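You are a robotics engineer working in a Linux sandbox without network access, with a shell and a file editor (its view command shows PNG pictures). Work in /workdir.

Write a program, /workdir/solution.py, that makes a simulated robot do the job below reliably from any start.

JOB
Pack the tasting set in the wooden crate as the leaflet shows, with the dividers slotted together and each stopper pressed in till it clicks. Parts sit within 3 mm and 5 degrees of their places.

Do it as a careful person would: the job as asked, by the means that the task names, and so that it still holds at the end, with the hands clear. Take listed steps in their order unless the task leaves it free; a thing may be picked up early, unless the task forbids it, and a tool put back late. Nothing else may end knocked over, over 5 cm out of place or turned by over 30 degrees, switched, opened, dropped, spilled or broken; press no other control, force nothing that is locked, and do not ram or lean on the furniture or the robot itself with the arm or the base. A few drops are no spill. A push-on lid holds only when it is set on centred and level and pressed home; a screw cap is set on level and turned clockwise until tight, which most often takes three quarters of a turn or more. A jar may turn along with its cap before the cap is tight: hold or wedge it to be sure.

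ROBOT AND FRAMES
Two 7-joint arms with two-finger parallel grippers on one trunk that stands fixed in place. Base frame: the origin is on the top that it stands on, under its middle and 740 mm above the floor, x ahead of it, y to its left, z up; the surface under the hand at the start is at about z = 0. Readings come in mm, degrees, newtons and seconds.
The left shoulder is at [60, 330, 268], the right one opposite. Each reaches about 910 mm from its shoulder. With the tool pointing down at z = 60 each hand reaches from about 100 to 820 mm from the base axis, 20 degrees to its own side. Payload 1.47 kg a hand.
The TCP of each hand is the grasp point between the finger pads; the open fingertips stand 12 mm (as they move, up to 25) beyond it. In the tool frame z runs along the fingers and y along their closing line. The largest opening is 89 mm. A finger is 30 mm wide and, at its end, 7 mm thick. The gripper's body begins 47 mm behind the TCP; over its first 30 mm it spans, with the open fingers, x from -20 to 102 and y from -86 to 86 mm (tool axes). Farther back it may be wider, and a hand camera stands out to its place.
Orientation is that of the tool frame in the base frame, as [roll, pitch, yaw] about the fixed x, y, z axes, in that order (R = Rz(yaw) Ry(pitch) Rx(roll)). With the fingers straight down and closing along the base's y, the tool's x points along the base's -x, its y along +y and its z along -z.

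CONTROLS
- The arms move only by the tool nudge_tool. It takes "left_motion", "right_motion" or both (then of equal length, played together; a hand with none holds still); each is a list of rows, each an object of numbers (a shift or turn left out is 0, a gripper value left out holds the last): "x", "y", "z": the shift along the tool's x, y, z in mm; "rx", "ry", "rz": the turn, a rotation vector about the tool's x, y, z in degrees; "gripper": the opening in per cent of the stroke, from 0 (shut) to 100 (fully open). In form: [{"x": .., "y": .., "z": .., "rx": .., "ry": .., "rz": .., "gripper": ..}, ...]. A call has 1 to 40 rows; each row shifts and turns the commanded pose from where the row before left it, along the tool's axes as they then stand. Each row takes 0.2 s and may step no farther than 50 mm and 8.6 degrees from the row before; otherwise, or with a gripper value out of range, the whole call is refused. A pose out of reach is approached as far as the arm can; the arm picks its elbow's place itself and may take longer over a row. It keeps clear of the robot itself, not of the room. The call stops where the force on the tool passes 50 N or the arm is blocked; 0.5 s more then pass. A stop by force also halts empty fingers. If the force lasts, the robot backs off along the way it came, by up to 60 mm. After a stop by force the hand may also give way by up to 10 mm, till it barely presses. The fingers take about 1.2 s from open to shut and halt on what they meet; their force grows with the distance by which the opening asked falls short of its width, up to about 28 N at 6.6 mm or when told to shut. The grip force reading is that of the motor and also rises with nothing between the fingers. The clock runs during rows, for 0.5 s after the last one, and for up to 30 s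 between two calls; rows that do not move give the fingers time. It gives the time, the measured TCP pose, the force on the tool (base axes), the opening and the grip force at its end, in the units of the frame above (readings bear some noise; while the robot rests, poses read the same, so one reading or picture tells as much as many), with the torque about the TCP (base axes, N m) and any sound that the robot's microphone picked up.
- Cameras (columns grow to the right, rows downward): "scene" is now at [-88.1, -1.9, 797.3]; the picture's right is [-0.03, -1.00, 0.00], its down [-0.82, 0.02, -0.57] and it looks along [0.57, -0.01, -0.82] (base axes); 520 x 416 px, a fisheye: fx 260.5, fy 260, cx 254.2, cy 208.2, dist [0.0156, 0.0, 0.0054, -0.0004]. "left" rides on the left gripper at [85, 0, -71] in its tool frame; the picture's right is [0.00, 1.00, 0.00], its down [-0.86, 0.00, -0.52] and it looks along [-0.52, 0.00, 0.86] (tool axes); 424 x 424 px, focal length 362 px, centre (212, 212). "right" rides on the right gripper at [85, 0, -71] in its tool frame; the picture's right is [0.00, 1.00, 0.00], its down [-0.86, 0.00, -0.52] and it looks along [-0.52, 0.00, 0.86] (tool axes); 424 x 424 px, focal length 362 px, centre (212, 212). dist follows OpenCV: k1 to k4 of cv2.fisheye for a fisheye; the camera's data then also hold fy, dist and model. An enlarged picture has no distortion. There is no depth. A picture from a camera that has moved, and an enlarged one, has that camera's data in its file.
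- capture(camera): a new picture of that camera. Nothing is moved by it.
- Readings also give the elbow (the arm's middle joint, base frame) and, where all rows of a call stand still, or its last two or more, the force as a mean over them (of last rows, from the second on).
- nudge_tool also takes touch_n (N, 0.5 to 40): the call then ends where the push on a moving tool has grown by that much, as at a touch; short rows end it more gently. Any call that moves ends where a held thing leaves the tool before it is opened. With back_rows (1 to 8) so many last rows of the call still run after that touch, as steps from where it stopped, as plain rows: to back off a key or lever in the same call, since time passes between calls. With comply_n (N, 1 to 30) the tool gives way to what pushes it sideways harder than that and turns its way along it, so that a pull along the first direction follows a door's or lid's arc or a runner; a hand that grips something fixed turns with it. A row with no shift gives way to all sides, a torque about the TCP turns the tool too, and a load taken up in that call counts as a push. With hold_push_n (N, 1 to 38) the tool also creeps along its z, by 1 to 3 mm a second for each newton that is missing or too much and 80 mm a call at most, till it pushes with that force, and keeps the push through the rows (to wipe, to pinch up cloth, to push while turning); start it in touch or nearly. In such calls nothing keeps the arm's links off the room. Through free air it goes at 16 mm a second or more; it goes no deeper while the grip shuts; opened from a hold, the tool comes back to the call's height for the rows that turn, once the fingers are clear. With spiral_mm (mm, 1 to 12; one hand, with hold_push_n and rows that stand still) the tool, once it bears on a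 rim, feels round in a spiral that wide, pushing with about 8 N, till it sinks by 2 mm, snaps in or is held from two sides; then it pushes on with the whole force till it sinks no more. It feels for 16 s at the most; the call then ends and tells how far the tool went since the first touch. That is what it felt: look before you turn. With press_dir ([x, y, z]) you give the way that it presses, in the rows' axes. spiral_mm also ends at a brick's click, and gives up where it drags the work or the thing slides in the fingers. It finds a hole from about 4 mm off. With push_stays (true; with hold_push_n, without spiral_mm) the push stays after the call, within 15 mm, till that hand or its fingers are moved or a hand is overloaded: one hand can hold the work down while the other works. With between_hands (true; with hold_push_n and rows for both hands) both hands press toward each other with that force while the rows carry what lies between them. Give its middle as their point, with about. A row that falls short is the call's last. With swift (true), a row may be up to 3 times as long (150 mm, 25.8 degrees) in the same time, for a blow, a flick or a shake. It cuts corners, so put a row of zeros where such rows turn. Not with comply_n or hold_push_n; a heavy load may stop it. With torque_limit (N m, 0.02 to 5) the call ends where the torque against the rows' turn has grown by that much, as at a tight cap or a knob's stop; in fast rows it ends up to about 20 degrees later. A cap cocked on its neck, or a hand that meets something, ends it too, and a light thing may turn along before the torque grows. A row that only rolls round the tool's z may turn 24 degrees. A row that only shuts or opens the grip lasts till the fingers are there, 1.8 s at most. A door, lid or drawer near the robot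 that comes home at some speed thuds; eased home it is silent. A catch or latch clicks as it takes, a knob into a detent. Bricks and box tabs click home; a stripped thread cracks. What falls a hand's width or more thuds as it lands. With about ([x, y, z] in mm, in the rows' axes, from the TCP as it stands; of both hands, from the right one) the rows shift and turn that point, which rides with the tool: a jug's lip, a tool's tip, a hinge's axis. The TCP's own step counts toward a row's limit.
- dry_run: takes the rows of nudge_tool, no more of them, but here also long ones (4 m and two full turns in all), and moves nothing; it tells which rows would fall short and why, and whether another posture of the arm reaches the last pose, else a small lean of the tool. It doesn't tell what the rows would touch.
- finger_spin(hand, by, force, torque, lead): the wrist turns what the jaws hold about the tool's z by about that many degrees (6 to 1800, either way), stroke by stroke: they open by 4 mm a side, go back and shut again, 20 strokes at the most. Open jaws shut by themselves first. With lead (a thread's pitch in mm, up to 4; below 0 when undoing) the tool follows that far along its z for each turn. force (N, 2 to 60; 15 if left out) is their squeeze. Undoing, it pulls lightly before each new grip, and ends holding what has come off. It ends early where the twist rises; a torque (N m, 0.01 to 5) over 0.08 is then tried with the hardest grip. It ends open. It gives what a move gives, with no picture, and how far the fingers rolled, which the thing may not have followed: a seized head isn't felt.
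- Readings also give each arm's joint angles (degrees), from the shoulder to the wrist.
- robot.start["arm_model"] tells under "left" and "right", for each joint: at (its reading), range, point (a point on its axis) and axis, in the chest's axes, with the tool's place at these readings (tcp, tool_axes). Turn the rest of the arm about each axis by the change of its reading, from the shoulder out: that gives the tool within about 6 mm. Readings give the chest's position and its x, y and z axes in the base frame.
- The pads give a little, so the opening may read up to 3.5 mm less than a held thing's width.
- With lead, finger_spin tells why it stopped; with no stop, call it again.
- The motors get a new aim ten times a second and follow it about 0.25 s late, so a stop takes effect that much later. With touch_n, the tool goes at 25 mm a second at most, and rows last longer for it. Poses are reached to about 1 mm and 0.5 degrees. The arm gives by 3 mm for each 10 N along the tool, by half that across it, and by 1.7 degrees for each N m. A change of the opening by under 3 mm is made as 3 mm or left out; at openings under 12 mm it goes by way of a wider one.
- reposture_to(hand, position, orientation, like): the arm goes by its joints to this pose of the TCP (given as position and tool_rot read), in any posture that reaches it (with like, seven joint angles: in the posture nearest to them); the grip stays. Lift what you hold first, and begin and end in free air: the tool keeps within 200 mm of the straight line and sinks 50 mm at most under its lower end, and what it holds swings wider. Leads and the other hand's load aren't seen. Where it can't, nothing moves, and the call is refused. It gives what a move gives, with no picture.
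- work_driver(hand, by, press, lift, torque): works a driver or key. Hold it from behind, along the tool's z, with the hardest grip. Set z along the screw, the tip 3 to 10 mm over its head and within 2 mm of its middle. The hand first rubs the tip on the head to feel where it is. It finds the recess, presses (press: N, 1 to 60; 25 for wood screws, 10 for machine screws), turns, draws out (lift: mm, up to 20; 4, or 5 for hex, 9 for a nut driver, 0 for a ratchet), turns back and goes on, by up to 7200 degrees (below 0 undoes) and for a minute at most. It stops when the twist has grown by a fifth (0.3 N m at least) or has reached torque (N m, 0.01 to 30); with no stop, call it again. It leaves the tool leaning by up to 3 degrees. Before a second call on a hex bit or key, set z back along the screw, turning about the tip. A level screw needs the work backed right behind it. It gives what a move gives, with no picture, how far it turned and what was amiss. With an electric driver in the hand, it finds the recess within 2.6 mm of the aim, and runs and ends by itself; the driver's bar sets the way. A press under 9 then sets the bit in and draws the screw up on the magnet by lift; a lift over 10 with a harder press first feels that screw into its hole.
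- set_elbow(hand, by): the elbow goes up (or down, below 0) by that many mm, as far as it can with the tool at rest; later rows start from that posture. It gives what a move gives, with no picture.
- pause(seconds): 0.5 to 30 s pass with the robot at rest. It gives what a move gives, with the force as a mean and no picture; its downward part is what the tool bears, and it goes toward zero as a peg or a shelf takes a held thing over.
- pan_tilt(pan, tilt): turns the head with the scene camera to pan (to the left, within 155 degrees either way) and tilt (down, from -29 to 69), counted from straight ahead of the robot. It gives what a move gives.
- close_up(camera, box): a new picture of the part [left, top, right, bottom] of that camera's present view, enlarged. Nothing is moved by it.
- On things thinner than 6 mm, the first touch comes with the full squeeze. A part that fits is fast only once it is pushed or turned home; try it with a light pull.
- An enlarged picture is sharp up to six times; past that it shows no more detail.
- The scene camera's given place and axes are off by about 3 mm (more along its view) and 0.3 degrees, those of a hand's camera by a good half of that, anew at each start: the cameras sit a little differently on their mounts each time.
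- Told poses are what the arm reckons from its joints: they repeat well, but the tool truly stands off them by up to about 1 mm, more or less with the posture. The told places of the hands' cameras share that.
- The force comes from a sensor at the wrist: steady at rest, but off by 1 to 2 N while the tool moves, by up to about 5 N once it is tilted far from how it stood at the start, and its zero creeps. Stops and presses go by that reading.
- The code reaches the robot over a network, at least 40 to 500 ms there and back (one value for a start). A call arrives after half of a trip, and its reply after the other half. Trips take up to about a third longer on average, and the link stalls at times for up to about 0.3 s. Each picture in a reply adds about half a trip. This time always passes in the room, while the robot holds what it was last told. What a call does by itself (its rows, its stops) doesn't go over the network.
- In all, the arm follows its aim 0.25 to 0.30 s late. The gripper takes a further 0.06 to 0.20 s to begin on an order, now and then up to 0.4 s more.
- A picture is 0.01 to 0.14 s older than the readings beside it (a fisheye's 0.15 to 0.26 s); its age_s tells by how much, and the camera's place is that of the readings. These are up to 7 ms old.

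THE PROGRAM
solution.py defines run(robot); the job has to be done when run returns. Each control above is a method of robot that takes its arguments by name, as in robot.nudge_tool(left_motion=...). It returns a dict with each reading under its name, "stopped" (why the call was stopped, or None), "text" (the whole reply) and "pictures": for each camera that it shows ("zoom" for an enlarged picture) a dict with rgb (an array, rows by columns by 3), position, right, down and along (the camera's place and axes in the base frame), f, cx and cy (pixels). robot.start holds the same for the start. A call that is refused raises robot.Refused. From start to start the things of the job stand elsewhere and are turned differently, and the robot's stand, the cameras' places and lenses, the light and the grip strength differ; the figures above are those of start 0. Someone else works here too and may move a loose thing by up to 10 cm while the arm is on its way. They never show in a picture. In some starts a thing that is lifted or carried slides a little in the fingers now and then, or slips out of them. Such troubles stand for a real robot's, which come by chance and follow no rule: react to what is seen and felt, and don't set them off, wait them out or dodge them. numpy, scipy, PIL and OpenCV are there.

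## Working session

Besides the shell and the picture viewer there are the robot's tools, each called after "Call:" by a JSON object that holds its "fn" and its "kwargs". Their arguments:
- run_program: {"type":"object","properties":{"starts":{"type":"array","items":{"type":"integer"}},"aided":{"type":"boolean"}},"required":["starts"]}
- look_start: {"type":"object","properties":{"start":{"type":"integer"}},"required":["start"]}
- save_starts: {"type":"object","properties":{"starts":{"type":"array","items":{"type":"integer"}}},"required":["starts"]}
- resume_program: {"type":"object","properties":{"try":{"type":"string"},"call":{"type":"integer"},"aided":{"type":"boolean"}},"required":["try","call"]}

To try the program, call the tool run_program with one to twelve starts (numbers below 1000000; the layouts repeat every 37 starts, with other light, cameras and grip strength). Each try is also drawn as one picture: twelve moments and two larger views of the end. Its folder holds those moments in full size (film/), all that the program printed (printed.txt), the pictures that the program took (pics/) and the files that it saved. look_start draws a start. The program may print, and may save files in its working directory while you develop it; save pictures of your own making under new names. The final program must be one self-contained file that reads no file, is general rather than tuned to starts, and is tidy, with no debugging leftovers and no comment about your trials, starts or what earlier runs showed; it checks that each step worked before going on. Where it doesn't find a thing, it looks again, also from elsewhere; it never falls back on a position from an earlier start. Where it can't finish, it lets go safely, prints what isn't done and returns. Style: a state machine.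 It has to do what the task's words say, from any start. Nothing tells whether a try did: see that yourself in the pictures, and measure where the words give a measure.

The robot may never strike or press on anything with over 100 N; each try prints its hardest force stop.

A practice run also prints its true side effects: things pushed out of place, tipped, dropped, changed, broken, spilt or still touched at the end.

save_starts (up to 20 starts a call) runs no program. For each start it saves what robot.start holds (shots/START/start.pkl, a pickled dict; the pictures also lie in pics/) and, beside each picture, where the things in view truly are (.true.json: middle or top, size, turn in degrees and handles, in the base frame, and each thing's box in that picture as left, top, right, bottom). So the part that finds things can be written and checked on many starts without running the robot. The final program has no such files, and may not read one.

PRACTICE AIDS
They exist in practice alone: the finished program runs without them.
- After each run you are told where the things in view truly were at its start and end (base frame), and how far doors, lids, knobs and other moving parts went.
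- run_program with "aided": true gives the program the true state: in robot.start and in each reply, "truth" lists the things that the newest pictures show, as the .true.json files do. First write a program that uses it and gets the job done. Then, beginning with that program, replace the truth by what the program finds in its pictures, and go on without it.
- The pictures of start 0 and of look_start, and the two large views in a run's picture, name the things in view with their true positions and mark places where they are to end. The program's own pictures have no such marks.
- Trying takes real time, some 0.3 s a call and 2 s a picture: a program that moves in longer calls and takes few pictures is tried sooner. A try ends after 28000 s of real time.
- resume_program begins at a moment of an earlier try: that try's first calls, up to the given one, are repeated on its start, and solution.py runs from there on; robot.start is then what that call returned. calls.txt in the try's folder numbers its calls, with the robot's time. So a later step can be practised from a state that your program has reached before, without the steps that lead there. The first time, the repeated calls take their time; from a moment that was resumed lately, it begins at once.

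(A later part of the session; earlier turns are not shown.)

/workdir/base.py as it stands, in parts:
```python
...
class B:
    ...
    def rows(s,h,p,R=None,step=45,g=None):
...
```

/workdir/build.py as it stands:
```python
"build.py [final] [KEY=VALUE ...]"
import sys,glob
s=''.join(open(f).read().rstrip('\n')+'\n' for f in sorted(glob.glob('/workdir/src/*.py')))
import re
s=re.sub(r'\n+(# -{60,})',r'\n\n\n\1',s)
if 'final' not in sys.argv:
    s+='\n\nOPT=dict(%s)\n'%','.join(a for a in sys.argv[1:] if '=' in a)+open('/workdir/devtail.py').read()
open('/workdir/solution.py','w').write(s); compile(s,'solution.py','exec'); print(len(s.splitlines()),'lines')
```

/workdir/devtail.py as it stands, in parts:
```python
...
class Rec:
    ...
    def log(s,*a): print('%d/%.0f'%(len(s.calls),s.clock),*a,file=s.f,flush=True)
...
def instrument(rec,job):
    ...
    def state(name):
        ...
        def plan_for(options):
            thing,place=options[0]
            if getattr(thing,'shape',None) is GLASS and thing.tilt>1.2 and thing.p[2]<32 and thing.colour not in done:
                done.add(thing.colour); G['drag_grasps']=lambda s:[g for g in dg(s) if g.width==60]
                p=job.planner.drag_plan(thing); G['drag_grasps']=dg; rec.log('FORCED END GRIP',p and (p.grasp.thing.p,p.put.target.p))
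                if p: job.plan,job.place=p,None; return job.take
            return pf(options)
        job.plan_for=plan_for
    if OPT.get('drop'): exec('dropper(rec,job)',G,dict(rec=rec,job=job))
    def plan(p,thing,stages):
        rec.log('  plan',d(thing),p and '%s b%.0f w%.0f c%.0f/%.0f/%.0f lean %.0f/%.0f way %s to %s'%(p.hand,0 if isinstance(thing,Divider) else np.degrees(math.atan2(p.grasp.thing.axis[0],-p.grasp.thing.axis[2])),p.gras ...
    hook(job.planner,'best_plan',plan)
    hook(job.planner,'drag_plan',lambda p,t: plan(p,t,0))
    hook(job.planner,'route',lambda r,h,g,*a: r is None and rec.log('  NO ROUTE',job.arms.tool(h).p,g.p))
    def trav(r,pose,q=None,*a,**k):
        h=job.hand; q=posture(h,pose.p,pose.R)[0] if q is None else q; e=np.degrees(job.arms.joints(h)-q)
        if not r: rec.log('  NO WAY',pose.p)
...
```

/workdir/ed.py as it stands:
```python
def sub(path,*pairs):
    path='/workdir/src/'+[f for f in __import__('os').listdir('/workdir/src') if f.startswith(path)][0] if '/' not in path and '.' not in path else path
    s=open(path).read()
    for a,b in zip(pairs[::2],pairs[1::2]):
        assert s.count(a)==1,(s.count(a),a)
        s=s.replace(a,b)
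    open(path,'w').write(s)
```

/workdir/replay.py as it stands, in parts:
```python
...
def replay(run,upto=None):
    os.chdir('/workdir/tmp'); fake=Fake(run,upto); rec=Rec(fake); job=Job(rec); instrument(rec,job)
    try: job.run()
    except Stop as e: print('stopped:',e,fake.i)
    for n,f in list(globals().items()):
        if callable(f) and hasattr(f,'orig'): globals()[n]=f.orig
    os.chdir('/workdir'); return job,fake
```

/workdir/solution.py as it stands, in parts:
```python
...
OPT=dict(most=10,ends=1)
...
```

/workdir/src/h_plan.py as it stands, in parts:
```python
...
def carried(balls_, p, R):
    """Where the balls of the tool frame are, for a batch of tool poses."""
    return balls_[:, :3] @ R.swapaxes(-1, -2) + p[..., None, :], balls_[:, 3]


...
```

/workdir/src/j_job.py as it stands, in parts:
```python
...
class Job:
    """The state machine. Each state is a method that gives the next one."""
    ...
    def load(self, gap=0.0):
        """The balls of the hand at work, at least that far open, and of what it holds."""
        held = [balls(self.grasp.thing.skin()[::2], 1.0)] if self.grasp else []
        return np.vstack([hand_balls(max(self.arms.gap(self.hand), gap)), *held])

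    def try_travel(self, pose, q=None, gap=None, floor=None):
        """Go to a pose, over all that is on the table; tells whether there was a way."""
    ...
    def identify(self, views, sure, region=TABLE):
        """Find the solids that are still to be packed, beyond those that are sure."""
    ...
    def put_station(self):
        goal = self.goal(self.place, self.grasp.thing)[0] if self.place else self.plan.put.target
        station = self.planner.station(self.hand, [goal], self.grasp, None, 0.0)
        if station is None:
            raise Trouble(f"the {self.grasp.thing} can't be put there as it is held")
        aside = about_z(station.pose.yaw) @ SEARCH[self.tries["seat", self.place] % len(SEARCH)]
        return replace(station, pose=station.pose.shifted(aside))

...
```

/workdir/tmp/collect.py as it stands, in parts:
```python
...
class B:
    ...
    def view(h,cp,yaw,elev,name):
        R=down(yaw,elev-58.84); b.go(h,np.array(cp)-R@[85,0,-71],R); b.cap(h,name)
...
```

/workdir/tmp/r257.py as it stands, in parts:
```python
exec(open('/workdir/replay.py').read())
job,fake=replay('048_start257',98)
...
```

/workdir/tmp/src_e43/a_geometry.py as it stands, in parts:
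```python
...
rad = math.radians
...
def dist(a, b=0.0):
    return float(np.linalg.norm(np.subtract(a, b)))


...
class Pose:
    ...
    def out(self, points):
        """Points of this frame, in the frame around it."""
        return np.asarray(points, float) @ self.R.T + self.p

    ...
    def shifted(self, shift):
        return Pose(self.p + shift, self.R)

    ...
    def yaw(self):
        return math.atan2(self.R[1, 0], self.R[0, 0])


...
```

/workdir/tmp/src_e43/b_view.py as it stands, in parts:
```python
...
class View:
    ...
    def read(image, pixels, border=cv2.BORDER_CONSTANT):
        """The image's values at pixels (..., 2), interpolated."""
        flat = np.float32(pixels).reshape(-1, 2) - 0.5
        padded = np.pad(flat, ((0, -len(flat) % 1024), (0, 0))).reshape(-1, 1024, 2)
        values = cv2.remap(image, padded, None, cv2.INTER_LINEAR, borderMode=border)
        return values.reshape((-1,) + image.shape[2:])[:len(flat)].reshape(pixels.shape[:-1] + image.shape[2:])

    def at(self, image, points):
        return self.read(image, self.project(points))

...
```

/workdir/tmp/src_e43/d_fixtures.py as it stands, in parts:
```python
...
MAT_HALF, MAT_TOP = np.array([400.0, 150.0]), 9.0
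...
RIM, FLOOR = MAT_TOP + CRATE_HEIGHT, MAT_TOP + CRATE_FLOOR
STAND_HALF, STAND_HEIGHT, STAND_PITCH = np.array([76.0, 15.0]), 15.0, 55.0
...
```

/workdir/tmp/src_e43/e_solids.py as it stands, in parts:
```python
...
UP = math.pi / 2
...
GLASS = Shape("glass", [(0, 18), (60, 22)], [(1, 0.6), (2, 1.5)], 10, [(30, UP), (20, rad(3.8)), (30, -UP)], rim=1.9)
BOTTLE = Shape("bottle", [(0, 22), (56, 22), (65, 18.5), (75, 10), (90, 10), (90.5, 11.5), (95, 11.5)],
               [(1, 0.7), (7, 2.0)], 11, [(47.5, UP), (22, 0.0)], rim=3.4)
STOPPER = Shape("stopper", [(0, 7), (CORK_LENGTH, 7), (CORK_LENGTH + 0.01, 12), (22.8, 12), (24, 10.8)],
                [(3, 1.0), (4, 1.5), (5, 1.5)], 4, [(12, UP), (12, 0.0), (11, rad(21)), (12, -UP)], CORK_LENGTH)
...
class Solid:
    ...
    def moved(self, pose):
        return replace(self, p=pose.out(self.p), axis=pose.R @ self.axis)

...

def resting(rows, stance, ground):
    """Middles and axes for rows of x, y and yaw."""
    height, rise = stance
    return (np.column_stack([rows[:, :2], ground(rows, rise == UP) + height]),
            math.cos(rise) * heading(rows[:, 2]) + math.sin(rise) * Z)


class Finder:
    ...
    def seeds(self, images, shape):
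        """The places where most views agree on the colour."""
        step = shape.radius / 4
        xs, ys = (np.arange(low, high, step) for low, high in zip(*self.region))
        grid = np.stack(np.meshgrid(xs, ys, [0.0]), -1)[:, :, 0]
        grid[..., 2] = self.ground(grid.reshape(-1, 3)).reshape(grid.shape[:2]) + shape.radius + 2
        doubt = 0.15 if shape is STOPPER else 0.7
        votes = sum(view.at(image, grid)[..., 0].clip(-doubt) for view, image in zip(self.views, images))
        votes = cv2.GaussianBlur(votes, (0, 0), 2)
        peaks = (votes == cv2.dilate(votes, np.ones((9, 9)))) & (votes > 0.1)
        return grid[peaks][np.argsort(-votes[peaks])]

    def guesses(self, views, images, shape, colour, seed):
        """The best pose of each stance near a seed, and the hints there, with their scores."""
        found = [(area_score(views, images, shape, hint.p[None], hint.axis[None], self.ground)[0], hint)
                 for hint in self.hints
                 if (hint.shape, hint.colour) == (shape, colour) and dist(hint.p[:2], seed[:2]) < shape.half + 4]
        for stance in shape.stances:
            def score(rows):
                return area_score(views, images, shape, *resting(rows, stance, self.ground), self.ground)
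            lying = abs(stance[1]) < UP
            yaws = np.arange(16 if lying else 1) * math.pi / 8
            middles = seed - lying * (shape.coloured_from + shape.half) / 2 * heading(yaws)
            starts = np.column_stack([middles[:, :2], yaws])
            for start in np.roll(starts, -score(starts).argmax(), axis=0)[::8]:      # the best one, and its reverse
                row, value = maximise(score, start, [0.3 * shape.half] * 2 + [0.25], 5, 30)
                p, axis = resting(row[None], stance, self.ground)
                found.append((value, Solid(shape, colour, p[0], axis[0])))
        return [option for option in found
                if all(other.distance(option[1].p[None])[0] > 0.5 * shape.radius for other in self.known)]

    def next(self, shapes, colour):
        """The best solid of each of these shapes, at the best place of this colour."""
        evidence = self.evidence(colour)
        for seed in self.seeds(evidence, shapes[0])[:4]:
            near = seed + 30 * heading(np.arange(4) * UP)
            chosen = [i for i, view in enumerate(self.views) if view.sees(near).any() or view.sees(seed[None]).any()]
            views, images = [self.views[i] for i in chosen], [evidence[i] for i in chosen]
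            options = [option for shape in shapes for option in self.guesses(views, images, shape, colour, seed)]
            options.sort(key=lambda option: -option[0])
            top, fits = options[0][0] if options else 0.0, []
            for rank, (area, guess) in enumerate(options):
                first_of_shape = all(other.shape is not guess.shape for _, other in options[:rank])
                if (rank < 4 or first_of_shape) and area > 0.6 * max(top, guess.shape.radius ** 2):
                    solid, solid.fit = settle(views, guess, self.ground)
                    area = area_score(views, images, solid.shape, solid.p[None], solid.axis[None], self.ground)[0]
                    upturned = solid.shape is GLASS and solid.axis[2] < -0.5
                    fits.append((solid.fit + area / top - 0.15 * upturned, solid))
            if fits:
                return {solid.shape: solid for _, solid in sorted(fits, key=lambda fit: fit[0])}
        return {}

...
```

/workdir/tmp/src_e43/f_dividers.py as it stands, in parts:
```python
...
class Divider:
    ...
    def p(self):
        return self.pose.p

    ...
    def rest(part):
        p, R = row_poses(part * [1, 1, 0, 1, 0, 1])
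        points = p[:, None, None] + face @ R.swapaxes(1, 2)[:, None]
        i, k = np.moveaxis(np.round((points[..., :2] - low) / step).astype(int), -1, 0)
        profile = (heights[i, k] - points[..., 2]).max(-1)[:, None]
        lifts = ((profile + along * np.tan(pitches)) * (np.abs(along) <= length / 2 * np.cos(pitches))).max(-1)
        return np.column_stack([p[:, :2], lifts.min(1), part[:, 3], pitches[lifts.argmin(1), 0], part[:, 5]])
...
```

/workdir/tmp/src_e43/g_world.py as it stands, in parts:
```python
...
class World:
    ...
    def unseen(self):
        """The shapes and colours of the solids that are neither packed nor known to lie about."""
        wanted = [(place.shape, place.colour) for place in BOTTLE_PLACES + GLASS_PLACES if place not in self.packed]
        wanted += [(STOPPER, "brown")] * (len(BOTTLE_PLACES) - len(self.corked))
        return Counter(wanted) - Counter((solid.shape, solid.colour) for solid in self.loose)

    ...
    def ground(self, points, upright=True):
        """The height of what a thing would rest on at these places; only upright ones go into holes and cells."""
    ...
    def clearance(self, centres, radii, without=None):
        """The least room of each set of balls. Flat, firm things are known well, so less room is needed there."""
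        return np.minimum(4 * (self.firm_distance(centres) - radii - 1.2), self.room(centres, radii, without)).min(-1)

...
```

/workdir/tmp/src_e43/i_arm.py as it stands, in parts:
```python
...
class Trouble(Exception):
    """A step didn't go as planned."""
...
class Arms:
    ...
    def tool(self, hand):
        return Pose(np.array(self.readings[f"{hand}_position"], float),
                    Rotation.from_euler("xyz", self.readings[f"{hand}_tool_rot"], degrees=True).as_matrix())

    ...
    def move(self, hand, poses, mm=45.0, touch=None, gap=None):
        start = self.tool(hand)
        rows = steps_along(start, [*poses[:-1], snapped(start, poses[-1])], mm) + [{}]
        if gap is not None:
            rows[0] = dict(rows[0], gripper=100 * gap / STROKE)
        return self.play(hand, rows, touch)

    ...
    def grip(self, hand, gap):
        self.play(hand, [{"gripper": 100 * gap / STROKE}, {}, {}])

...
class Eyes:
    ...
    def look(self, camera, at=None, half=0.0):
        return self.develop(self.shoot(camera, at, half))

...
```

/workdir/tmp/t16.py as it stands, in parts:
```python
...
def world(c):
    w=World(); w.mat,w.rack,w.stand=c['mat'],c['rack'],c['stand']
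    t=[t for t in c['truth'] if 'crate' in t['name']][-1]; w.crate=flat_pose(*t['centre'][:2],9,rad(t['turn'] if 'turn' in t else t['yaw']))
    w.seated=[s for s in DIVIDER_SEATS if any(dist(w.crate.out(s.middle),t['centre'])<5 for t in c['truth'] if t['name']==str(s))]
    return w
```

View /workdir/tmp/m.png

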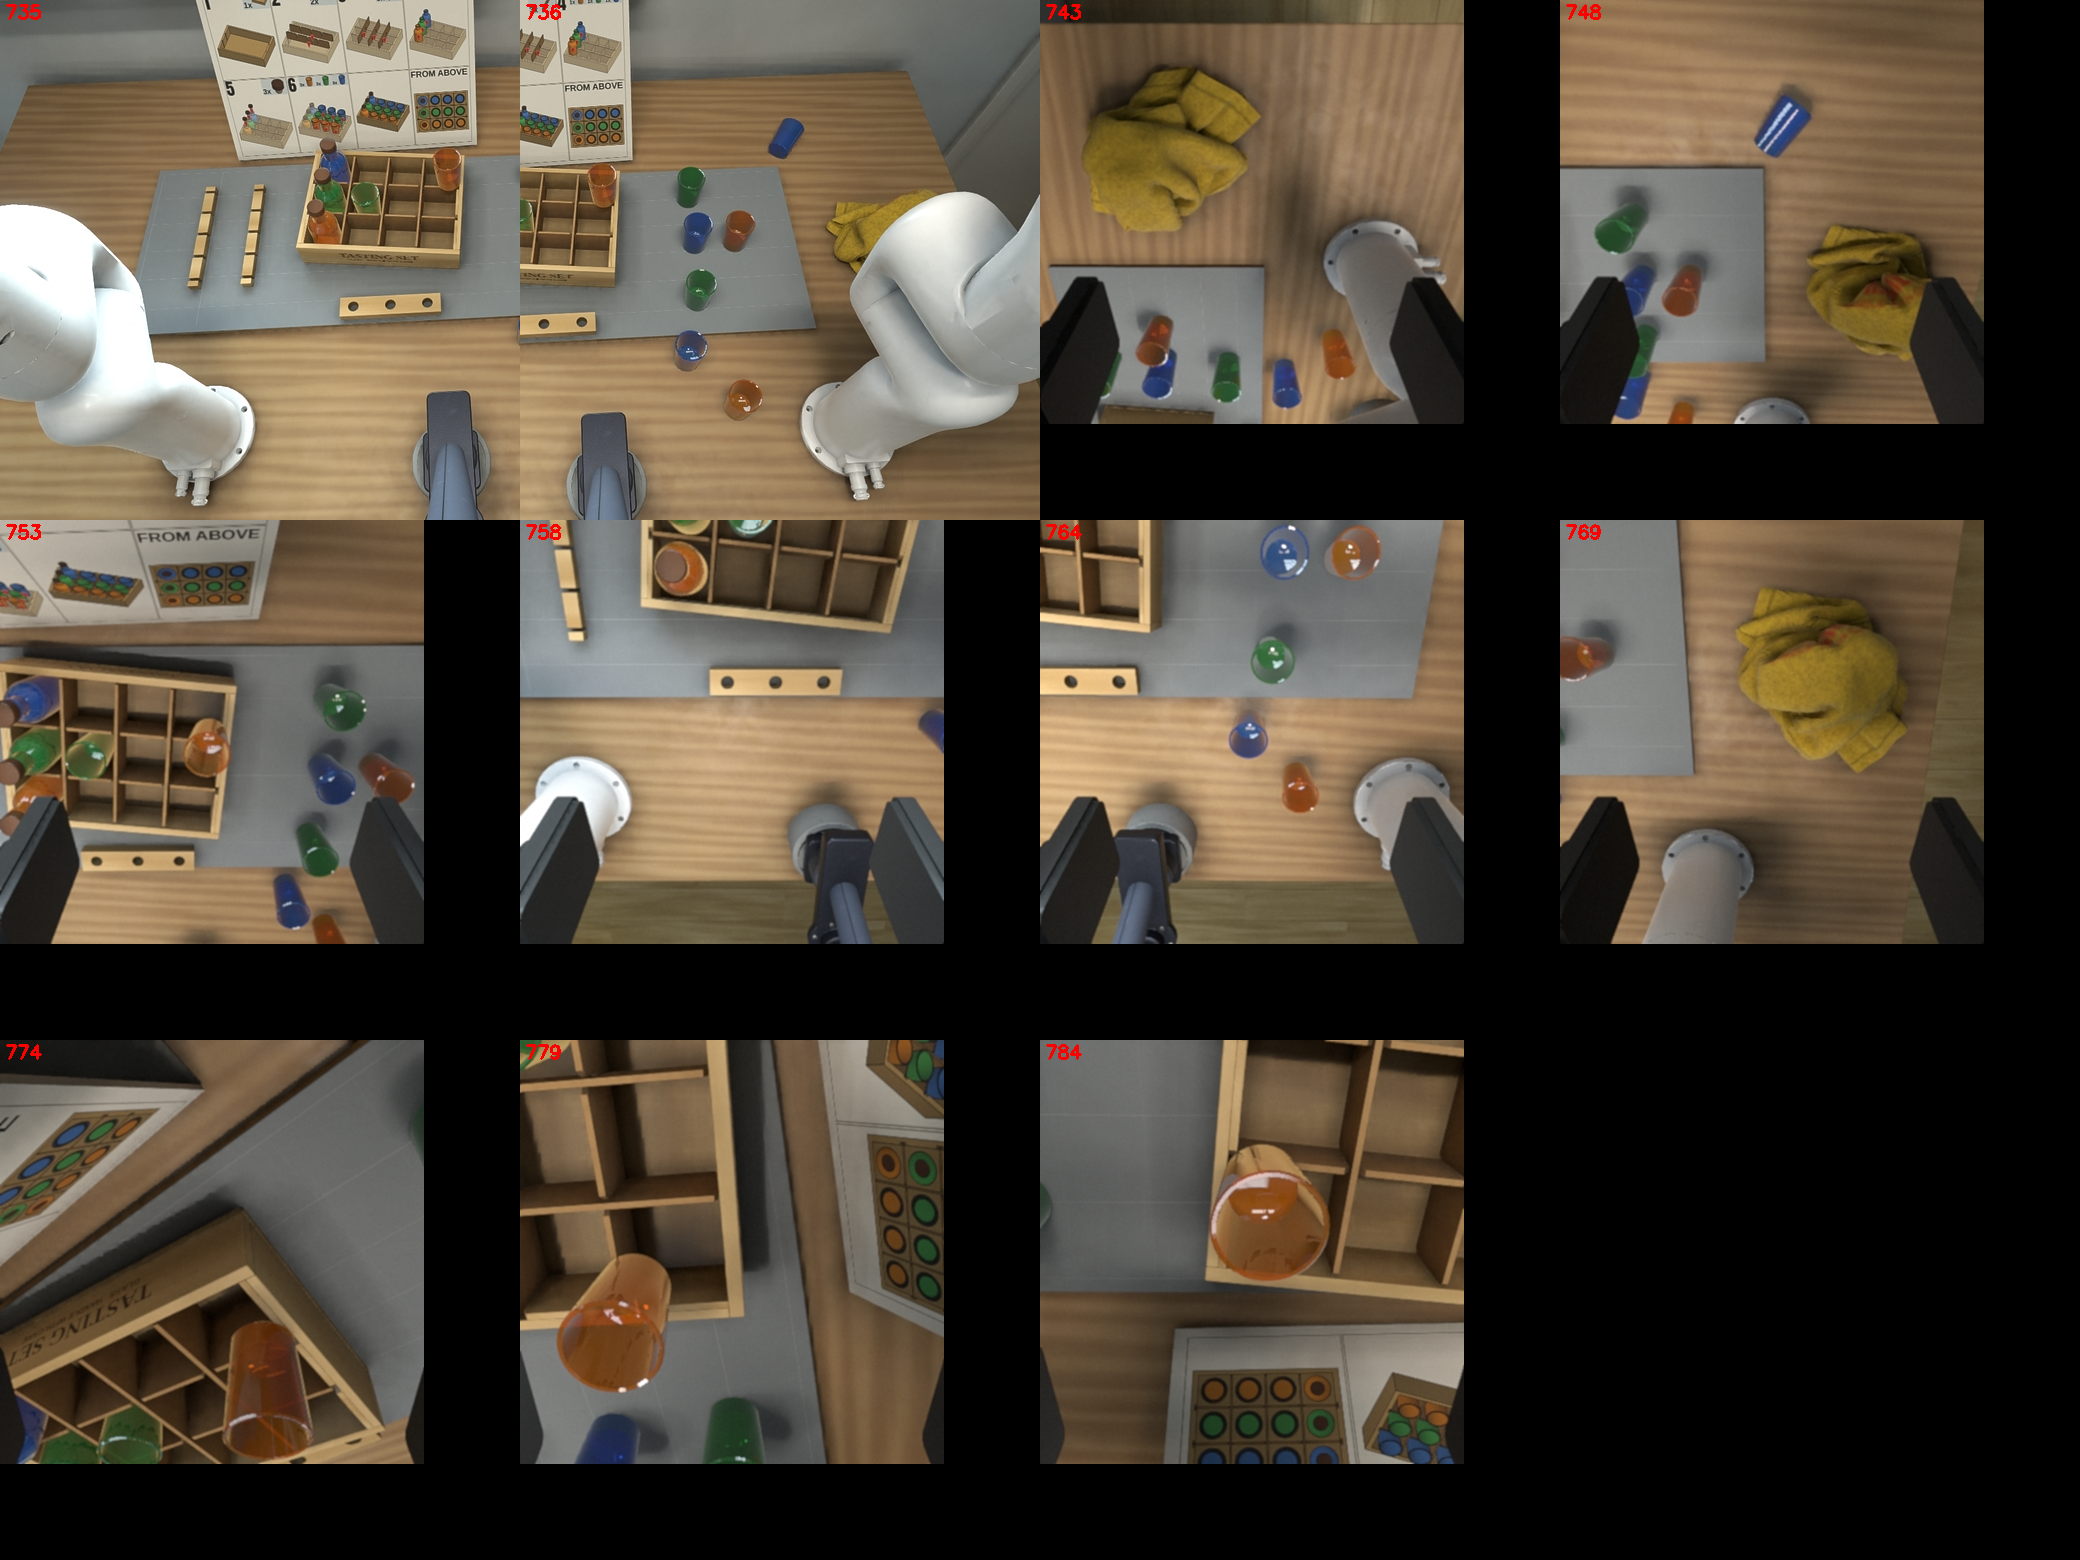

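```bash
cd /workdir && cp -r src tmp/src_e45 && cat > tmp/e46.py <<'E'
from ed import sub
sub('e','''def resting(rows, stance, ground):
    """Middles and axes for rows of x, y and yaw."""
    height, rise = stance
    return (np.column_stack([rows[:, :2], ground(rows, rise == UP) + height]),
''','''def resting(rows, stance, ground):
    """Middles and axes for rows of x, y and yaw."""
    height, rise, sinks_in = stance
    return (np.column_stack([rows[:, :2], ground(rows, sinks_in) + height]),
''')
sub('e','''        grid[..., 2] = self.ground(grid.reshape(-1, 3)).reshape(grid.shape[:2]) + shape.radius + 2
        doubt = 0.15 if shape is STOPPER else 0.7
        votes = sum(view.at(image, grid)[..., 0].clip(-doubt) for view, image in zip(self.views, images))
        votes = cv2.GaussianBlur(votes, (0, 0), 2)
''','''        doubt, layers = 0.15 if shape is STOPPER else 0.7, []
        for sinks_in in (False, True):
            grid[..., 2] = self.ground(grid.reshape(-1, 3), sinks_in).reshape(grid.shape[:2]) + shape.radius + 2
            layers.append(sum(view.at(image, grid)[..., 0].clip(-doubt) for view, image in zip(self.views, images)))
        votes = cv2.GaussianBlur(np.maximum(*layers), (0, 0), 2)
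''')
sub('e','''        for stance in shape.stances:
''','''        stances = [(height, rise, rise == UP) for height, rise in shape.stances]
        if self.ground(seed[None])[0] == FLOOR:     # it may also stand on top of the dividers
            stances.append((shape.half, UP, False))
        for stance in stances:
''')
sub('e','''    def next(self, shapes, colour):
''','''    def oddness(self, solid):
        """What speaks against a pose: glasses seldom stand on their rims, and the stand's wood passes for cork."""
        level = self.ground(solid.p[None], False)[0]
        sunk = level == MAT_TOP + STAND_HEIGHT and solid.tilt > rad(20) and solid.lowest < level - 3
        return 0.15 * (solid.shape is GLASS and solid.axis[2] < -0.5) + 0.4 * (solid.shape is STOPPER and sunk)

    def next(self, shapes, colour):
''')
sub('e','''                    upturned = solid.shape is GLASS and solid.axis[2] < -0.5
                    fits.append((solid.fit + area / top - 0.15 * upturned, solid))
''','''                    fits.append((solid.fit + area / top - self.oddness(solid), solid))
''')
E
PYTHONPATH=. python3 tmp/e46.py; grep -n "upright" src/*.py | cut -c1-170; cat > tmp/idt.py <<'E'
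"idt.py run upto: replays with the old source, then identifies anew with the new one"
import os,sys
os.environ['SRC']='/workdir/tmp/src_e45'
exec(open('/workdir/replay.py').read())
job,fake=replay(sys.argv[1],int(sys.argv[2]))
old=dict(GLASS=GLASS,BOTTLE=BOTTLE,STOPPER=STOPPER,Solid=Solid)
src=open('/workdir/src/e_solids.py').read(); exec(src[src.index('def resting'):])
w=job.world; print('old:'); [print('  ',x,x.p,x.axis.round(2).tolist(),'q%.2f'%x.fit) for x in w.loose]
for views in (job.views[:8],job.views):
    w.loose=[]; Job.identify(job,views,[]); print('new',len(views),dict(w.unseen())); [print('  ',x,x.p,x.axis.round(2).tolist(),'q%.2f'%x.fit) for x in w.loose]
E
(python3 tmp/idt.py 048_start255 786 > tmp/o1.txt & python3 tmp/idt.py 048_start257 98 > tmp/o2.txt; wait); cat tmp/o1.txt; grep "stopper\|old\|new" tmp/o2.txt
```

```text
src/e_solids.py:83:        upright = abs(self.axis[2]) >= 0.9
src/e_solids.py:84:        side = unit(reference - (reference @ self.axis) * self.axis if upright else np.cross(Z, self.axis))
src/g_world.py:104:    def ground(self, points, upright=True):
src/g_world.py:105:        """The height of what a thing would rest on at these places; only upright ones go into holes and cells."""
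src/g_world.py:111:        levels = [(in_hole & upright, MAT_TOP + STAND_HEIGHT - CORK_LENGTH + 1),
src/g_world.py:113:                  (on(self.crate, CRATE_INSIDE), FLOOR if upright else RIM - 1),
src/h_plan.py:181:        Its way is upright, or may be slanted with the tool. Unless told otherwise, the wrist stays as it is.
src/j_job.py:842:        finder = Finder(views, lambda points, upright=True: np.full(points.shape[:-1], mouth[2]),
Trouble in state take: stopped in row 5 (left hand): the held thing left the tool; the commanded pose is now the measured one
Trouble in state carry: stopped in row 6 (right hand): the held thing left the tool; the commanded pose is now the measured one
stopped: end 786
old:
   blue glass [ 358.  -156.4   39. ] [0.0, 0.0, 1.0] q0.49
   blue glass [ 171.3 -124.1   30. ] [0.0, 0.0, 1.0] q0.56
   blue glass [ 555.2 -341.1   18.9] [0.81, -0.59, 0.06] q0.68
   green glass [ 260.2 -148.5   39. ] [0.0, 0.0, 1.0] q0.58
   green glass [ 445.4 -156.6   39. ] [0.0, 0.0, 1.0] q0.56
   orange glass [ 358.1 -220.8   39. ] [0.0, 0.0, 1.0] q0.52
   orange glass [  98.  -186.5   30. ] [0.0, 0.0, 1.0] q0.50
new 8 {}
   blue glass [ 357.9 -156.5   39. ] [0.0, 0.0, 1.0] q0.51
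   blue glass [ 171.3 -124.1   30. ] [0.0, 0.0, 1.0] q0.58
   blue glass [ 555.2 -341.1   19. ] [0.81, -0.59, 0.06] q0.67
   green glass [ 260.2 -148.5   39. ] [0.0, 0.0, 1.0] q0.58
   green glass [ 445.4 -156.6   39. ] [0.0, 0.0, 1.0] q0.57
   orange glass [ 358.1 -220.7   39. ] [0.0, 0.0, 1.0] q0.54
   orange glass [  98.  -186.4   30. ] [0.0, 0.0, 1.0] q0.49
   orange glass [419.1 -18.4  92.9] [0.02, 0.12, 0.99] q0.43
new 11 {}
   blue glass [ 357.9 -156.4   39. ] [0.0, 0.0, 1.0] q0.48
   blue glass [ 171.3 -124.1   30. ] [0.0, 0.0, 1.0] q0.58
   blue glass [ 555.2 -341.1   19. ] [0.81, -0.59, 0.06] q0.67
   green glass [ 260.2 -148.5   39. ] [0.0, 0.0, 1.0] q0.58
   green glass [ 445.3 -156.8   39. ] [0.0, 0.0, 1.0] q0.52
   orange glass [ 358.1 -220.7   39. ] [0.0, 0.0, 1.0] q0.54
   orange glass [417.4 -15.6  89. ] [-0.01, 0.04, 1.0] q0.43
   orange glass [  98.  -186.4   30. ] [0.0, 0.0, 1.0] q0.49
old:
   stopper [173.1 -94.   12. ] [0.0, 0.0, 1.0] q0.50
   stopper [226.4 -65.3  19.9] [0.06, -0.9, 0.43] q0.52
   stopper [227.   89.1  28.5] [0.15, -0.9, 0.42] q0.41
new 8 {}
   stopper [173.3 -94.4  12. ] [0.0, 0.0, 1.0] q0.56
   stopper [226.7 -65.6  19.2] [0.08, -0.93, 0.37] q0.61
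   stopper [228.2  83.9  24. ] [0.0, 0.0, 1.0] q0.55
new 17 {}
   stopper [173.1 -94.   12. ] [0.0, 0.0, 1.0] q0.50
   stopper [226.5 -65.3  20.1] [0.08, -0.9, 0.42] q0.52
   stopper [227.5  84.7  24. ] [0.0, 0.0, 1.0] q0.53
```

```bash
cd /workdir && python3 - <<'E'
import glob,re,pickle,collections,numpy as np
n=0;C=collections.Counter()
for f in sorted(glob.glob('runs/0[34]*/log.txt')):
    if int(f[5:8])<33: continue
    n+=1; L=open(f).read().split('\n'); last=''
    if 'DROP' in open(f).read(): n-=1; continue
    for i,l in enumerate(L):
        if '  plan ' in l and 'None' not in l: last=l
        if 'left the tool' in l:
            st=l.split()[2]; kind=re.search(r'plan (\w+ )?(glass|bottle|stopper|divider)',last); kind=kind and kind.group(2); C[st,kind]+=1
            if st!='take' and kind!='divider':
                s,c=pickle.load(open(f[:-7]+'calls.pkl','rb')); k=int(l.split('/')[0]); r=c[k-1][2]; h='right' if 'right hand' in l else 'left'
                nxt=[x for x in L[i:] if '  plan ' in x and kind in x][:1]
                print(f[5:-8],k,st,kind,r[h+'_position'],'|',nxt and nxt[0][10:90])
print(n,C)
E
```

```text
037_start126 895 carry glass [420.3, -14.8, 155.8] |  plan blue glass [421.2 -58.7  45. ] ax [0.0, 0.0, 1.0] right b0 w44 c0/9/9 lean
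038_start167 1073 carry glass [338.2, -209.5, 117.4] |   plan green glass [ 347.4 -211.2   39. ] ax [0.0, 0.0, 1.0] right b0 w44 c0/4/9
040_start194 910 carry glass [349.5, -81.6, 170.9] |  plan orange glass [ 348.2 -111.5   39. ] ax [0.0, 0.0, 1.0] right b0 w44 c0/4/9
042_start197 989 carry glass [263.0, -66.4, 169.4] |   plan blue glass [254.3 -92.4  39. ] ax [0.0, 0.0, 1.0] right b0 w44 c0/4/10 le
045_start233 688 carry bottle [532.1, -502.5, 199.4] |  plan blue bottle [ 555.1 -582.9   20.9] ax [0.34, -0.94, 0.08] right b60 w44 c2
048_start255 728 carry glass [404.2, 23.5, 154.8] |  plan blue glass [ 358.  -156.4   39. ] ax [0.0, 0.0, 1.0] right b0 w44 c0/4/8 l
106 Counter({('take', 'glass'): 26, ('take', 'bottle'): 15, ('take', 'divider'): 15, ('carry', 'glass'): 5, ('carry', 'divider'): 3, ('take', 'stopper'): 1, ('carry', 'bottle'): 1})
```

```bash
cd /workdir && python3 - <<'E'
s=open('devtail.py').read()
s=s.replace("    if OPT.get('drop'):","""    if OPT.get('sdrop'):
        carry0=job.carry; rng=np.random.default_rng(int(abs(rec.start['left_position'][0])*10)+OPT['sdrop']); dropped=set(); when={int(rng.integers(0,3)),int(rng.integers(3,6)),int(rng.integers(6,9)),int(rng.integers(9,12))}
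        def carry():
            k=len(job.world.packed); th=job.grasp.thing
            if job.place is None or getattr(th,'shape',STOPPER) is STOPPER or k not in when or k in dropped: return carry0()
            dropped.add(k); put=job.put_station()
            for _ in range(8):
                at=job.world.crate.out([rng.uniform(-50 if k>2 else -115,125),rng.uniform(-90,90),0]); held=th.moved(put.pose)
                pose=put.pose.shifted(np.append((at-held.p)[:2],rng.uniform(92,125)-held.lowest))
                if job.world.clearance(*carried(job.load(70),pose.p,pose.R))>8 and job.try_travel(pose): break
            else: return carry0()
            job.arms.grip(job.hand,70); job.arms.rest(); job.arms.move(job.hand,[job.arms.tool(job.hand).shifted(50*Z)]); job.arms.grip(job.hand,0); job.eyes.look('scene',job.world.crate.p,200)
            rec.log('DROP',th,'at',at[:2],[(t['centre'],t.get('tilt')) for t in rec.truth or [] if t['name']==str(th).replace('glass','shot glass') and dist(t['centre'][:2],at[:2])<150]); raise Trouble('dropped')
        job.carry=carry; state('carry')
    if OPT.get('drop'):""",1)
open('devtail.py','w').write(s)
E
python3 build.py most=14 sdrop=1
```

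```text
3005 lines
```

Call:
{"fn": "run_program", "kwargs": {"starts": [261,262,263,264,265,266], "aided": true}}

```text
start 261: the program ran to its end; ended at 2872 s after 1894 calls; force stops 0; side effects: none; picture: runs/049_start261/film.png
truly, at the start (base frame, mm): wooden crate middle [315.0, 30.0, 35.0], turned -90.0 degrees; long divider middle [355.0, 298.0, 32.0], turned -90.0 degrees; long divider middle [395.0, 298.0, 32.0], turned -90.0 degrees; short divider middle [235.0, 290.0, 32.0], turned -90.0 degrees; short divider middle [275.0, 290.0, 32.0], turned -90.0 degrees; short divider middle [315.0, 290.0, 32.0], turned -90.0 degrees; blue bottle middle [291.0, -308.0, 57.0], turned -136.0 degrees; blue shot glass middle [220.0, -142.0, 39.0], turned 90.0 degrees; blue shot glass middle [504.0, -336.0, 20.0], turned -116.0 degrees; blue shot glass middle [394.0, -270.0, 39.0], turned 90.0 degrees; green bottle middle [394.0, -334.0, 57.0], turned 90.0 degrees; green shot glass middle [163.0, -207.0, 39.0], turned 4.0 degrees; green shot glass middle [283.0, -136.0, 39.0], turned 23.0 degrees; green shot glass middle [394.0, -206.0, 39.0], turned 90.0 degrees; orange bottle middle [189.0, -345.0, 57.0], turned -116.0 degrees; orange shot glass middle [394.0, -142.0, 39.0], turned 90.0 degrees
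truly, at the end (base frame, mm): wooden crate middle [316.0, 31.0, 35.0], turned -90.0 degrees; long divider middle [344.0, 30.0, 38.0], turned -90.0 degrees; long divider middle [288.0, 32.0, 38.0], turned -90.0 degrees; short divider middle [316.0, 88.0, 38.0], turned 177.0 degrees; short divider middle [316.0, 31.0, 38.0], turned -2.0 degrees; short divider middle [316.0, -26.0, 38.0], turned 177.0 degrees; blue bottle middle [373.0, 115.0, 63.0], turned -136.0 degrees; blue shot glass middle [374.0, -55.0, 45.0], turned 89.0 degrees; blue shot glass middle [372.0, 3.0, 45.0], turned -171.0 degrees; blue shot glass middle [372.0, 58.0, 45.0], turned 120.0 degrees; green bottle middle [316.0, 117.0, 63.0], turned 90.0 degrees; green shot glass middle [316.0, -56.0, 45.0], turned 5.0 degrees; green shot glass middle [315.0, 59.0, 45.0], turned 53.0 degrees; green shot glass middle [316.0, 1.0, 45.0], turned 117.0 degrees; orange bottle middle [258.0, 117.0, 63.0], turned -124.0 degrees; orange shot glass middle [259.0, 60.0, 45.0], turned 169.0 degrees
Trouble in state take: stopped in row 5 (left hand): the held thing left the tool; the commanded pose is now the measured one
Trouble in state take: stopped in row 5 (left hand): the held thing left the tool; the commanded pose is now the measured one
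Trouble in state take: stopped in row 5 (left hand): the held thing left the tool; the commanded pose is now the measured one
Trouble in state carry: dropped
Trouble in state carry: dropped
Trouble in state take: the fingers didn't get hold of the green glass
Trouble in state carry: dropped
Trouble in state carry: dropped
Trouble in state set_down: the blue glass lands on something
The tasting set is packed.
calls 1894 clock 2871.7 cpu 181

start 262: the program ran to its end; ended at 3274 s after 2011 calls; force stops 0; side effects: none; picture: runs/049_start262/film.png
truly, at the start (base frame, mm): wooden crate middle [365.0, 30.0, 35.0], turned -90.0 degrees; long divider middle [405.0, 298.0, 32.0], turned -90.0 degrees; long divider middle [445.0, 298.0, 32.0], turned -90.0 degrees; short divider middle [285.0, 290.0, 32.0], turned -90.0 degrees; short divider middle [325.0, 290.0, 32.0], turned -90.0 degrees; short divider middle [365.0, 290.0, 32.0], turned -90.0 degrees; blue bottle middle [357.0, -334.0, 57.0], turned 90.0 degrees; blue shot glass middle [136.0, -164.0, 30.0], turned -175.0 degrees; blue shot glass middle [357.0, -206.0, 39.0], turned 90.0 degrees; blue shot glass middle [418.0, -340.0, 39.0], turned -174.0 degrees; green bottle middle [496.0, -338.0, 57.0], turned 46.0 degrees; green shot glass middle [164.0, -211.0, 20.0], turned 96.0 degrees; green shot glass middle [357.0, -142.0, 39.0], turned 90.0 degrees; green shot glass middle [562.0, -257.0, 20.0], turned -72.0 degrees; orange bottle middle [290.0, -359.0, 57.0], turned 109.0 degrees; orange shot glass middle [445.0, -166.0, 39.0], turned -112.0 degrees
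truly, at the end (base frame, mm): wooden crate middle [365.0, 31.0, 35.0], turned -90.0 degrees; long divider middle [394.0, 30.0, 38.0], turned -90.0 degrees; long divider middle [337.0, 30.0, 38.0], turned -90.0 degrees; short divider middle [365.0, 87.0, 38.0], turned -179.0 degrees; short divider middle [366.0, 30.0, 38.0], turned -179.0 degrees; short divider middle [366.0, -27.0, 38.0], turned -179.0 degrees; blue bottle middle [422.0, 118.0, 63.0], turned 90.0 degrees; blue shot glass middle [423.0, 60.0, 45.0], turned 64.0 degrees; blue shot glass middle [337.0, 96.0, 94.0], turned 120.0 degrees; blue shot glass middle [423.0, 1.0, 45.0], turned -174.0 degrees; green bottle middle [371.0, 120.0, 64.0], turned 33.0 degrees; green shot glass middle [366.0, 3.0, 45.0], turned 82.0 degrees; green shot glass middle [366.0, 60.0, 45.0], turned 75.0 degrees; green shot glass middle [365.0, -54.0, 45.0], turned 14.0 degrees; orange bottle middle [309.0, 118.0, 63.0], turned 110.0 degrees; orange shot glass middle [308.0, 59.0, 45.0], turned -139.0 degrees
Trouble in state carry: dropped
Trouble in state take: the stopper isn't seen where it was
Trouble in state take: stopped in row 5 (right hand): the held thing left the tool; the commanded pose is now the measured one
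Trouble in state carry: dropped
Trouble in state carry: dropped
Trouble in state take: the arm falls short
Trouble in state carry: dropped
Trouble in state take: the fingers met something on their way to the green glass
Trouble in state choose: nothing of this step can be reached
Trouble in state choose: nothing of this step can be reached
Trouble in state choose: nothing of this step can be reached
Not done: blue glass not packed
calls 2011 clock 3273.8 cpu 306

start 263: the program ran to its end; ended at 2907 s after 1803 calls; force stops 0; side effects: none; picture: runs/049_start263/film.png
truly, at the start (base frame, mm): wooden crate middle [365.0, -20.0, 35.0], turned -90.0 degrees; long divider middle [405.0, 248.0, 32.0], turned -90.0 degrees; long divider middle [445.0, 248.0, 32.0], turned -90.0 degrees; short divider middle [285.0, 240.0, 32.0], turned -90.0 degrees; short divider middle [325.0, 240.0, 32.0], turned -90.0 degrees; short divider middle [365.0, 240.0, 32.0], turned -90.0 degrees; blue bottle middle [368.0, -408.0, 57.0], turned -53.0 degrees; blue shot glass middle [208.0, -333.0, 39.0], turned -87.0 degrees; blue shot glass middle [357.0, -256.0, 39.0], turned 90.0 degrees; blue shot glass middle [444.0, -320.0, 39.0], turned 90.0 degrees; green bottle middle [484.0, -378.0, 57.0], turned 175.0 degrees; green shot glass middle [259.0, -215.0, 39.0], turned -72.0 degrees; green shot glass middle [333.0, -186.0, 39.0], turned 112.0 degrees; green shot glass middle [444.0, -256.0, 39.0], turned 90.0 degrees; orange shot glass middle [444.0, -192.0, 39.0], turned 90.0 degrees; orange shot glass middle [155.0, -221.0, 30.0], turned 46.0 degrees
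truly, at the end (base frame, mm): wooden crate middle [366.0, -19.0, 35.0], turned -90.0 degrees; long divider middle [395.0, -18.0, 38.0], turned -90.0 degrees; long divider middle [338.0, -20.0, 38.0], turned -90.0 degrees; short divider middle [366.0, 38.0, 38.0], turned 2.0 degrees; short divider middle [366.0, -19.0, 38.0], turned -177.0 degrees; short divider middle [366.0, -76.0, 38.0], turned -177.0 degrees; blue bottle middle [423.0, 67.0, 63.0], turned -53.0 degrees; blue shot glass middle [423.0, -106.0, 45.0], turned -174.0 degrees; blue shot glass middle [424.0, 9.0, 45.0], turned -165.0 degrees; blue shot glass middle [422.0, -47.0, 45.0], turned 90.0 degrees; green bottle middle [366.0, 67.0, 63.0], turned 175.0 degrees; green shot glass middle [367.0, -47.0, 45.0], turned -72.0 degrees; green shot glass middle [366.0, 8.0, 45.0], turned 112.0 degrees; green shot glass middle [366.0, -105.0, 45.0], turned 125.0 degrees; orange bottle middle [309.0, 67.0, 63.0], turned 110.0 degrees; orange shot glass middle [308.0, 10.0, 45.0], turned -160.0 degrees
Trouble in state carry: dropped
Trouble in state take: the orange bottle isn't seen where it was
Trouble in state seat_stopper: the stopper doesn't go in
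Trouble in state carry: dropped
Trouble in state carry: dropped
The tasting set is packed.
calls 1803 clock 2907.4 cpu 154

start 264: the program ran to its end; ended at 1869 s after 1316 calls; force stops 0; side effects: none; picture: runs/049_start264/film.png
truly, at the start (base frame, mm): wooden crate middle [365.0, 130.0, 35.0], turned -90.0 degrees; long divider middle [405.0, 398.0, 32.0], turned -90.0 degrees; long divider middle [445.0, 398.0, 32.0], turned -90.0 degrees; short divider middle [285.0, 390.0, 32.0], turned -90.0 degrees; short divider middle [325.0, 390.0, 32.0], turned -90.0 degrees; short divider middle [365.0, 390.0, 32.0], turned -90.0 degrees; blue bottle middle [357.0, -234.0, 57.0], turned 90.0 degrees; blue shot glass middle [270.0, -42.0, 39.0], turned 90.0 degrees; blue shot glass middle [357.0, -106.0, 39.0], turned 90.0 degrees; blue shot glass middle [444.0, -170.0, 39.0], turned 90.0 degrees; green bottle middle [570.0, -253.0, 22.0], turned 87.0 degrees; green shot glass middle [110.0, -215.0, 30.0], turned -9.0 degrees; green shot glass middle [357.0, -42.0, 39.0], turned 90.0 degrees; green shot glass middle [444.0, -106.0, 39.0], turned 90.0 degrees; orange bottle middle [294.0, -187.0, 57.0], turned -67.0 degrees; orange shot glass middle [444.0, -42.0, 39.0], turned 90.0 degrees
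truly, at the end (base frame, mm): wooden crate middle [364.0, 130.0, 35.0], turned -90.0 degrees; long divider middle [392.0, 129.0, 38.0], turned -90.0 degrees; long divider middle [335.0, 129.0, 38.0], turned -90.0 degrees; short divider middle [364.0, 187.0, 38.0], turned -180.0 degrees; short divider middle [364.0, 130.0, 38.0], turned -180.0 degrees; short divider middle [364.0, 73.0, 38.0], turned -180.0 degrees; blue bottle middle [421.0, 216.0, 63.0], turned 91.0 degrees; blue shot glass middle [422.0, 159.0, 45.0], turned 150.0 degrees; blue shot glass middle [421.0, 102.0, 45.0], turned 90.0 degrees; blue shot glass middle [444.0, -170.0, 39.0], turned 90.0 degrees; green bottle middle [363.0, 216.0, 63.0], turned -59.0 degrees; green shot glass middle [110.0, -215.0, 30.0], turned -9.0 degrees; green shot glass middle [364.0, 159.0, 45.0], turned 75.0 degrees; green shot glass middle [335.0, -85.0, 39.0], turned 91.0 degrees; orange bottle middle [307.0, 216.0, 63.0], turned -67.0 degrees; orange shot glass middle [358.0, 95.0, 45.0], turned 138.0 degrees
Trouble in state carry: dropped
Trouble in state carry: dropped
Trouble in state seat_solid: something is in the way of the green glass
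Trouble in state seat_solid: something is in the way of the green glass
Trouble in state seat_solid: something is in the way of the green glass
Trouble in state seat_solid: something is in the way of the green glass
Trouble in state seat_solid: something is in the way of the green glass
Trouble in state seat_solid: something is in the way of the green glass
Trouble in state seat_solid: something is in the way of the green glass
Trouble in state seat_solid: something is in the way of the green glass
Trouble in state seat_solid: something is in the way of the green glass
Trouble in state seat_solid: something is in the way of the green glass
Trouble in state seat_solid: something is in the way of the green glass
Trouble in state seat_solid: something is in the way of the green glass
Trouble in state seat_solid: something is in the way of the green glass
Not done: orange glass not packed, orange glass not packed, orange glass not packed, green glass not packed, green glass not packed, blue glass not packed
calls 1316 clock 1868.6 cpu 81

start 265: the program ran to its end; ended at 3031 s after 1982 calls; force stops 0; side effects: none; picture: runs/049_start265/film.png
truly, at the start (base frame, mm): wooden crate middle [315.0, 130.0, 35.0], turned -90.0 degrees; long divider middle [355.0, 398.0, 32.0], turned -90.0 degrees; long divider middle [395.0, 398.0, 32.0], turned -90.0 degrees; short divider middle [235.0, 390.0, 32.0], turned -90.0 degrees; short divider middle [275.0, 390.0, 32.0], turned -90.0 degrees; short divider middle [315.0, 390.0, 32.0], turned -90.0 degrees; blue bottle middle [307.0, -234.0, 57.0], turned 90.0 degrees; blue shot glass middle [85.0, -54.0, 30.0], turned -177.0 degrees; blue shot glass middle [307.0, -106.0, 39.0], turned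 90.0 degrees; blue shot glass middle [504.0, -194.0, 19.0], turned 98.0 degrees; green bottle middle [378.0, -204.0, 57.0], turned -76.0 degrees; green shot glass middle [89.0, -205.0, 30.0], turned -88.0 degrees; green shot glass middle [307.0, -42.0, 39.0], turned 90.0 degrees; green shot glass middle [394.0, -106.0, 39.0], turned 90.0 degrees; orange bottle middle [229.0, -332.0, 22.0], turned 170.0 degrees; orange shot glass middle [394.0, -42.0, 39.0], turned 90.0 degrees
truly, at the end (base frame, mm): wooden crate middle [317.0, 131.0, 35.0], turned -90.0 degrees; long divider middle [346.0, 130.0, 38.0], turned -90.0 degrees; long divider middle [288.0, 132.0, 38.0], turned -90.0 degrees; short divider middle [317.0, 188.0, 38.0], turned 179.0 degrees; short divider middle [317.0, 131.0, 38.0], turned 179.0 degrees; short divider middle [317.0, 73.0, 38.0], turned 178.0 degrees; blue bottle middle [375.0, 216.0, 63.0], turned 91.0 degrees; blue shot glass middle [374.0, 44.0, 45.0], turned 15.0 degrees; blue shot glass middle [375.0, 159.0, 45.0], turned 90.0 degrees; blue shot glass middle [375.0, 103.0, 45.0], turned -103.0 degrees; green bottle middle [317.0, 216.0, 63.0], turned -77.0 degrees; green shot glass middle [317.0, 46.0, 45.0], turned -43.0 degrees; green shot glass middle [318.0, 159.0, 45.0], turned 90.0 degrees; green shot glass middle [318.0, 102.0, 45.0], turned 75.0 degrees; orange bottle middle [260.0, 217.0, 63.0], turned -161.0 degrees; orange shot glass middle [260.0, 45.0, 45.0], turned -64.0 degrees
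Trouble in state carry: dropped
Trouble in state take: the orange bottle isn't seen where it was
Trouble in state carry: stopped in row 7 (right hand): the held thing left the tool; the commanded pose is now the measured one
Trouble in state carry: dropped
Trouble in state carry: dropped
Trouble in state seat_solid: the blue glass doesn't go in
Trouble in state take: the blue glass isn't seen where it was
Trouble in state carry: dropped
The tasting set is packed.
calls 1982 clock 3030.5 cpu 196

start 266: the program ran to its end; ended at 3008 s after 1706 calls; force stops 0; side effects: none; picture: runs/049_start266/film.png
truly, at the start (base frame, mm): wooden crate middle [365.0, 130.0, 35.0], turned -90.0 degrees; long divider middle [405.0, 398.0, 32.0], turned -90.0 degrees; long divider middle [445.0, 398.0, 32.0], turned -90.0 degrees; short divider middle [285.0, 390.0, 32.0], turned -90.0 degrees; short divider middle [325.0, 390.0, 32.0], turned -90.0 degrees; short divider middle [365.0, 390.0, 32.0], turned -90.0 degrees; blue bottle middle [411.0, -350.0, 24.0], turned 172.0 degrees; blue shot glass middle [117.0, -103.0, 30.0], turned 41.0 degrees; blue shot glass middle [357.0, -106.0, 39.0], turned 90.0 degrees; blue shot glass middle [444.0, -170.0, 39.0], turned 90.0 degrees; green bottle middle [494.0, -254.0, 57.0], turned -121.0 degrees; green shot glass middle [260.0, -188.0, 39.0], turned -90.0 degrees; green shot glass middle [357.0, -42.0, 39.0], turned 90.0 degrees; green shot glass middle [560.0, -144.0, 20.0], turned 89.0 degrees; orange bottle middle [206.0, -340.0, 22.0], turned 175.0 degrees; orange shot glass middle [444.0, -42.0, 39.0], turned 90.0 degrees
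truly, at the end (base frame, mm): wooden crate middle [365.0, 131.0, 35.0], turned -90.0 degrees; long divider middle [394.0, 132.0, 38.0], turned -90.0 degrees; long divider middle [337.0, 132.0, 38.0], turned -90.0 degrees; short divider middle [365.0, 189.0, 38.0], turned 180.0 degrees; short divider middle [366.0, 132.0, 38.0], turned -180.0 degrees; short divider middle [364.0, 74.0, 38.0], turned 180.0 degrees; blue bottle middle [422.0, 217.0, 63.0], turned 124.0 degrees; blue shot glass middle [423.0, 46.0, 45.0], turned 114.0 degrees; blue shot glass middle [422.0, 160.0, 45.0], turned 90.0 degrees; blue shot glass middle [422.0, 100.0, 45.0], turned 90.0 degrees; green bottle middle [365.0, 218.0, 63.0], turned -122.0 degrees; green shot glass middle [366.0, 159.0, 45.0], turned -71.0 degrees; green shot glass middle [365.0, 46.0, 45.0], turned -135.0 degrees; green shot glass middle [366.0, 104.0, 45.0], turned 75.0 degrees; orange bottle middle [308.0, 218.0, 63.0], turned 134.0 degrees; orange shot glass middle [308.0, 158.0, 45.0], turned 75.0 degrees
Trouble in state carry: dropped
Trouble in state carry: dropped
Trouble in state take: the green glass isn't seen where it was
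Trouble in state take: the fingers didn't get hold of the green glass
Trouble in state carry: dropped
Trouble in state carry: dropped
The tasting set is packed.
calls 1706 clock 3007.8 cpu 172
```

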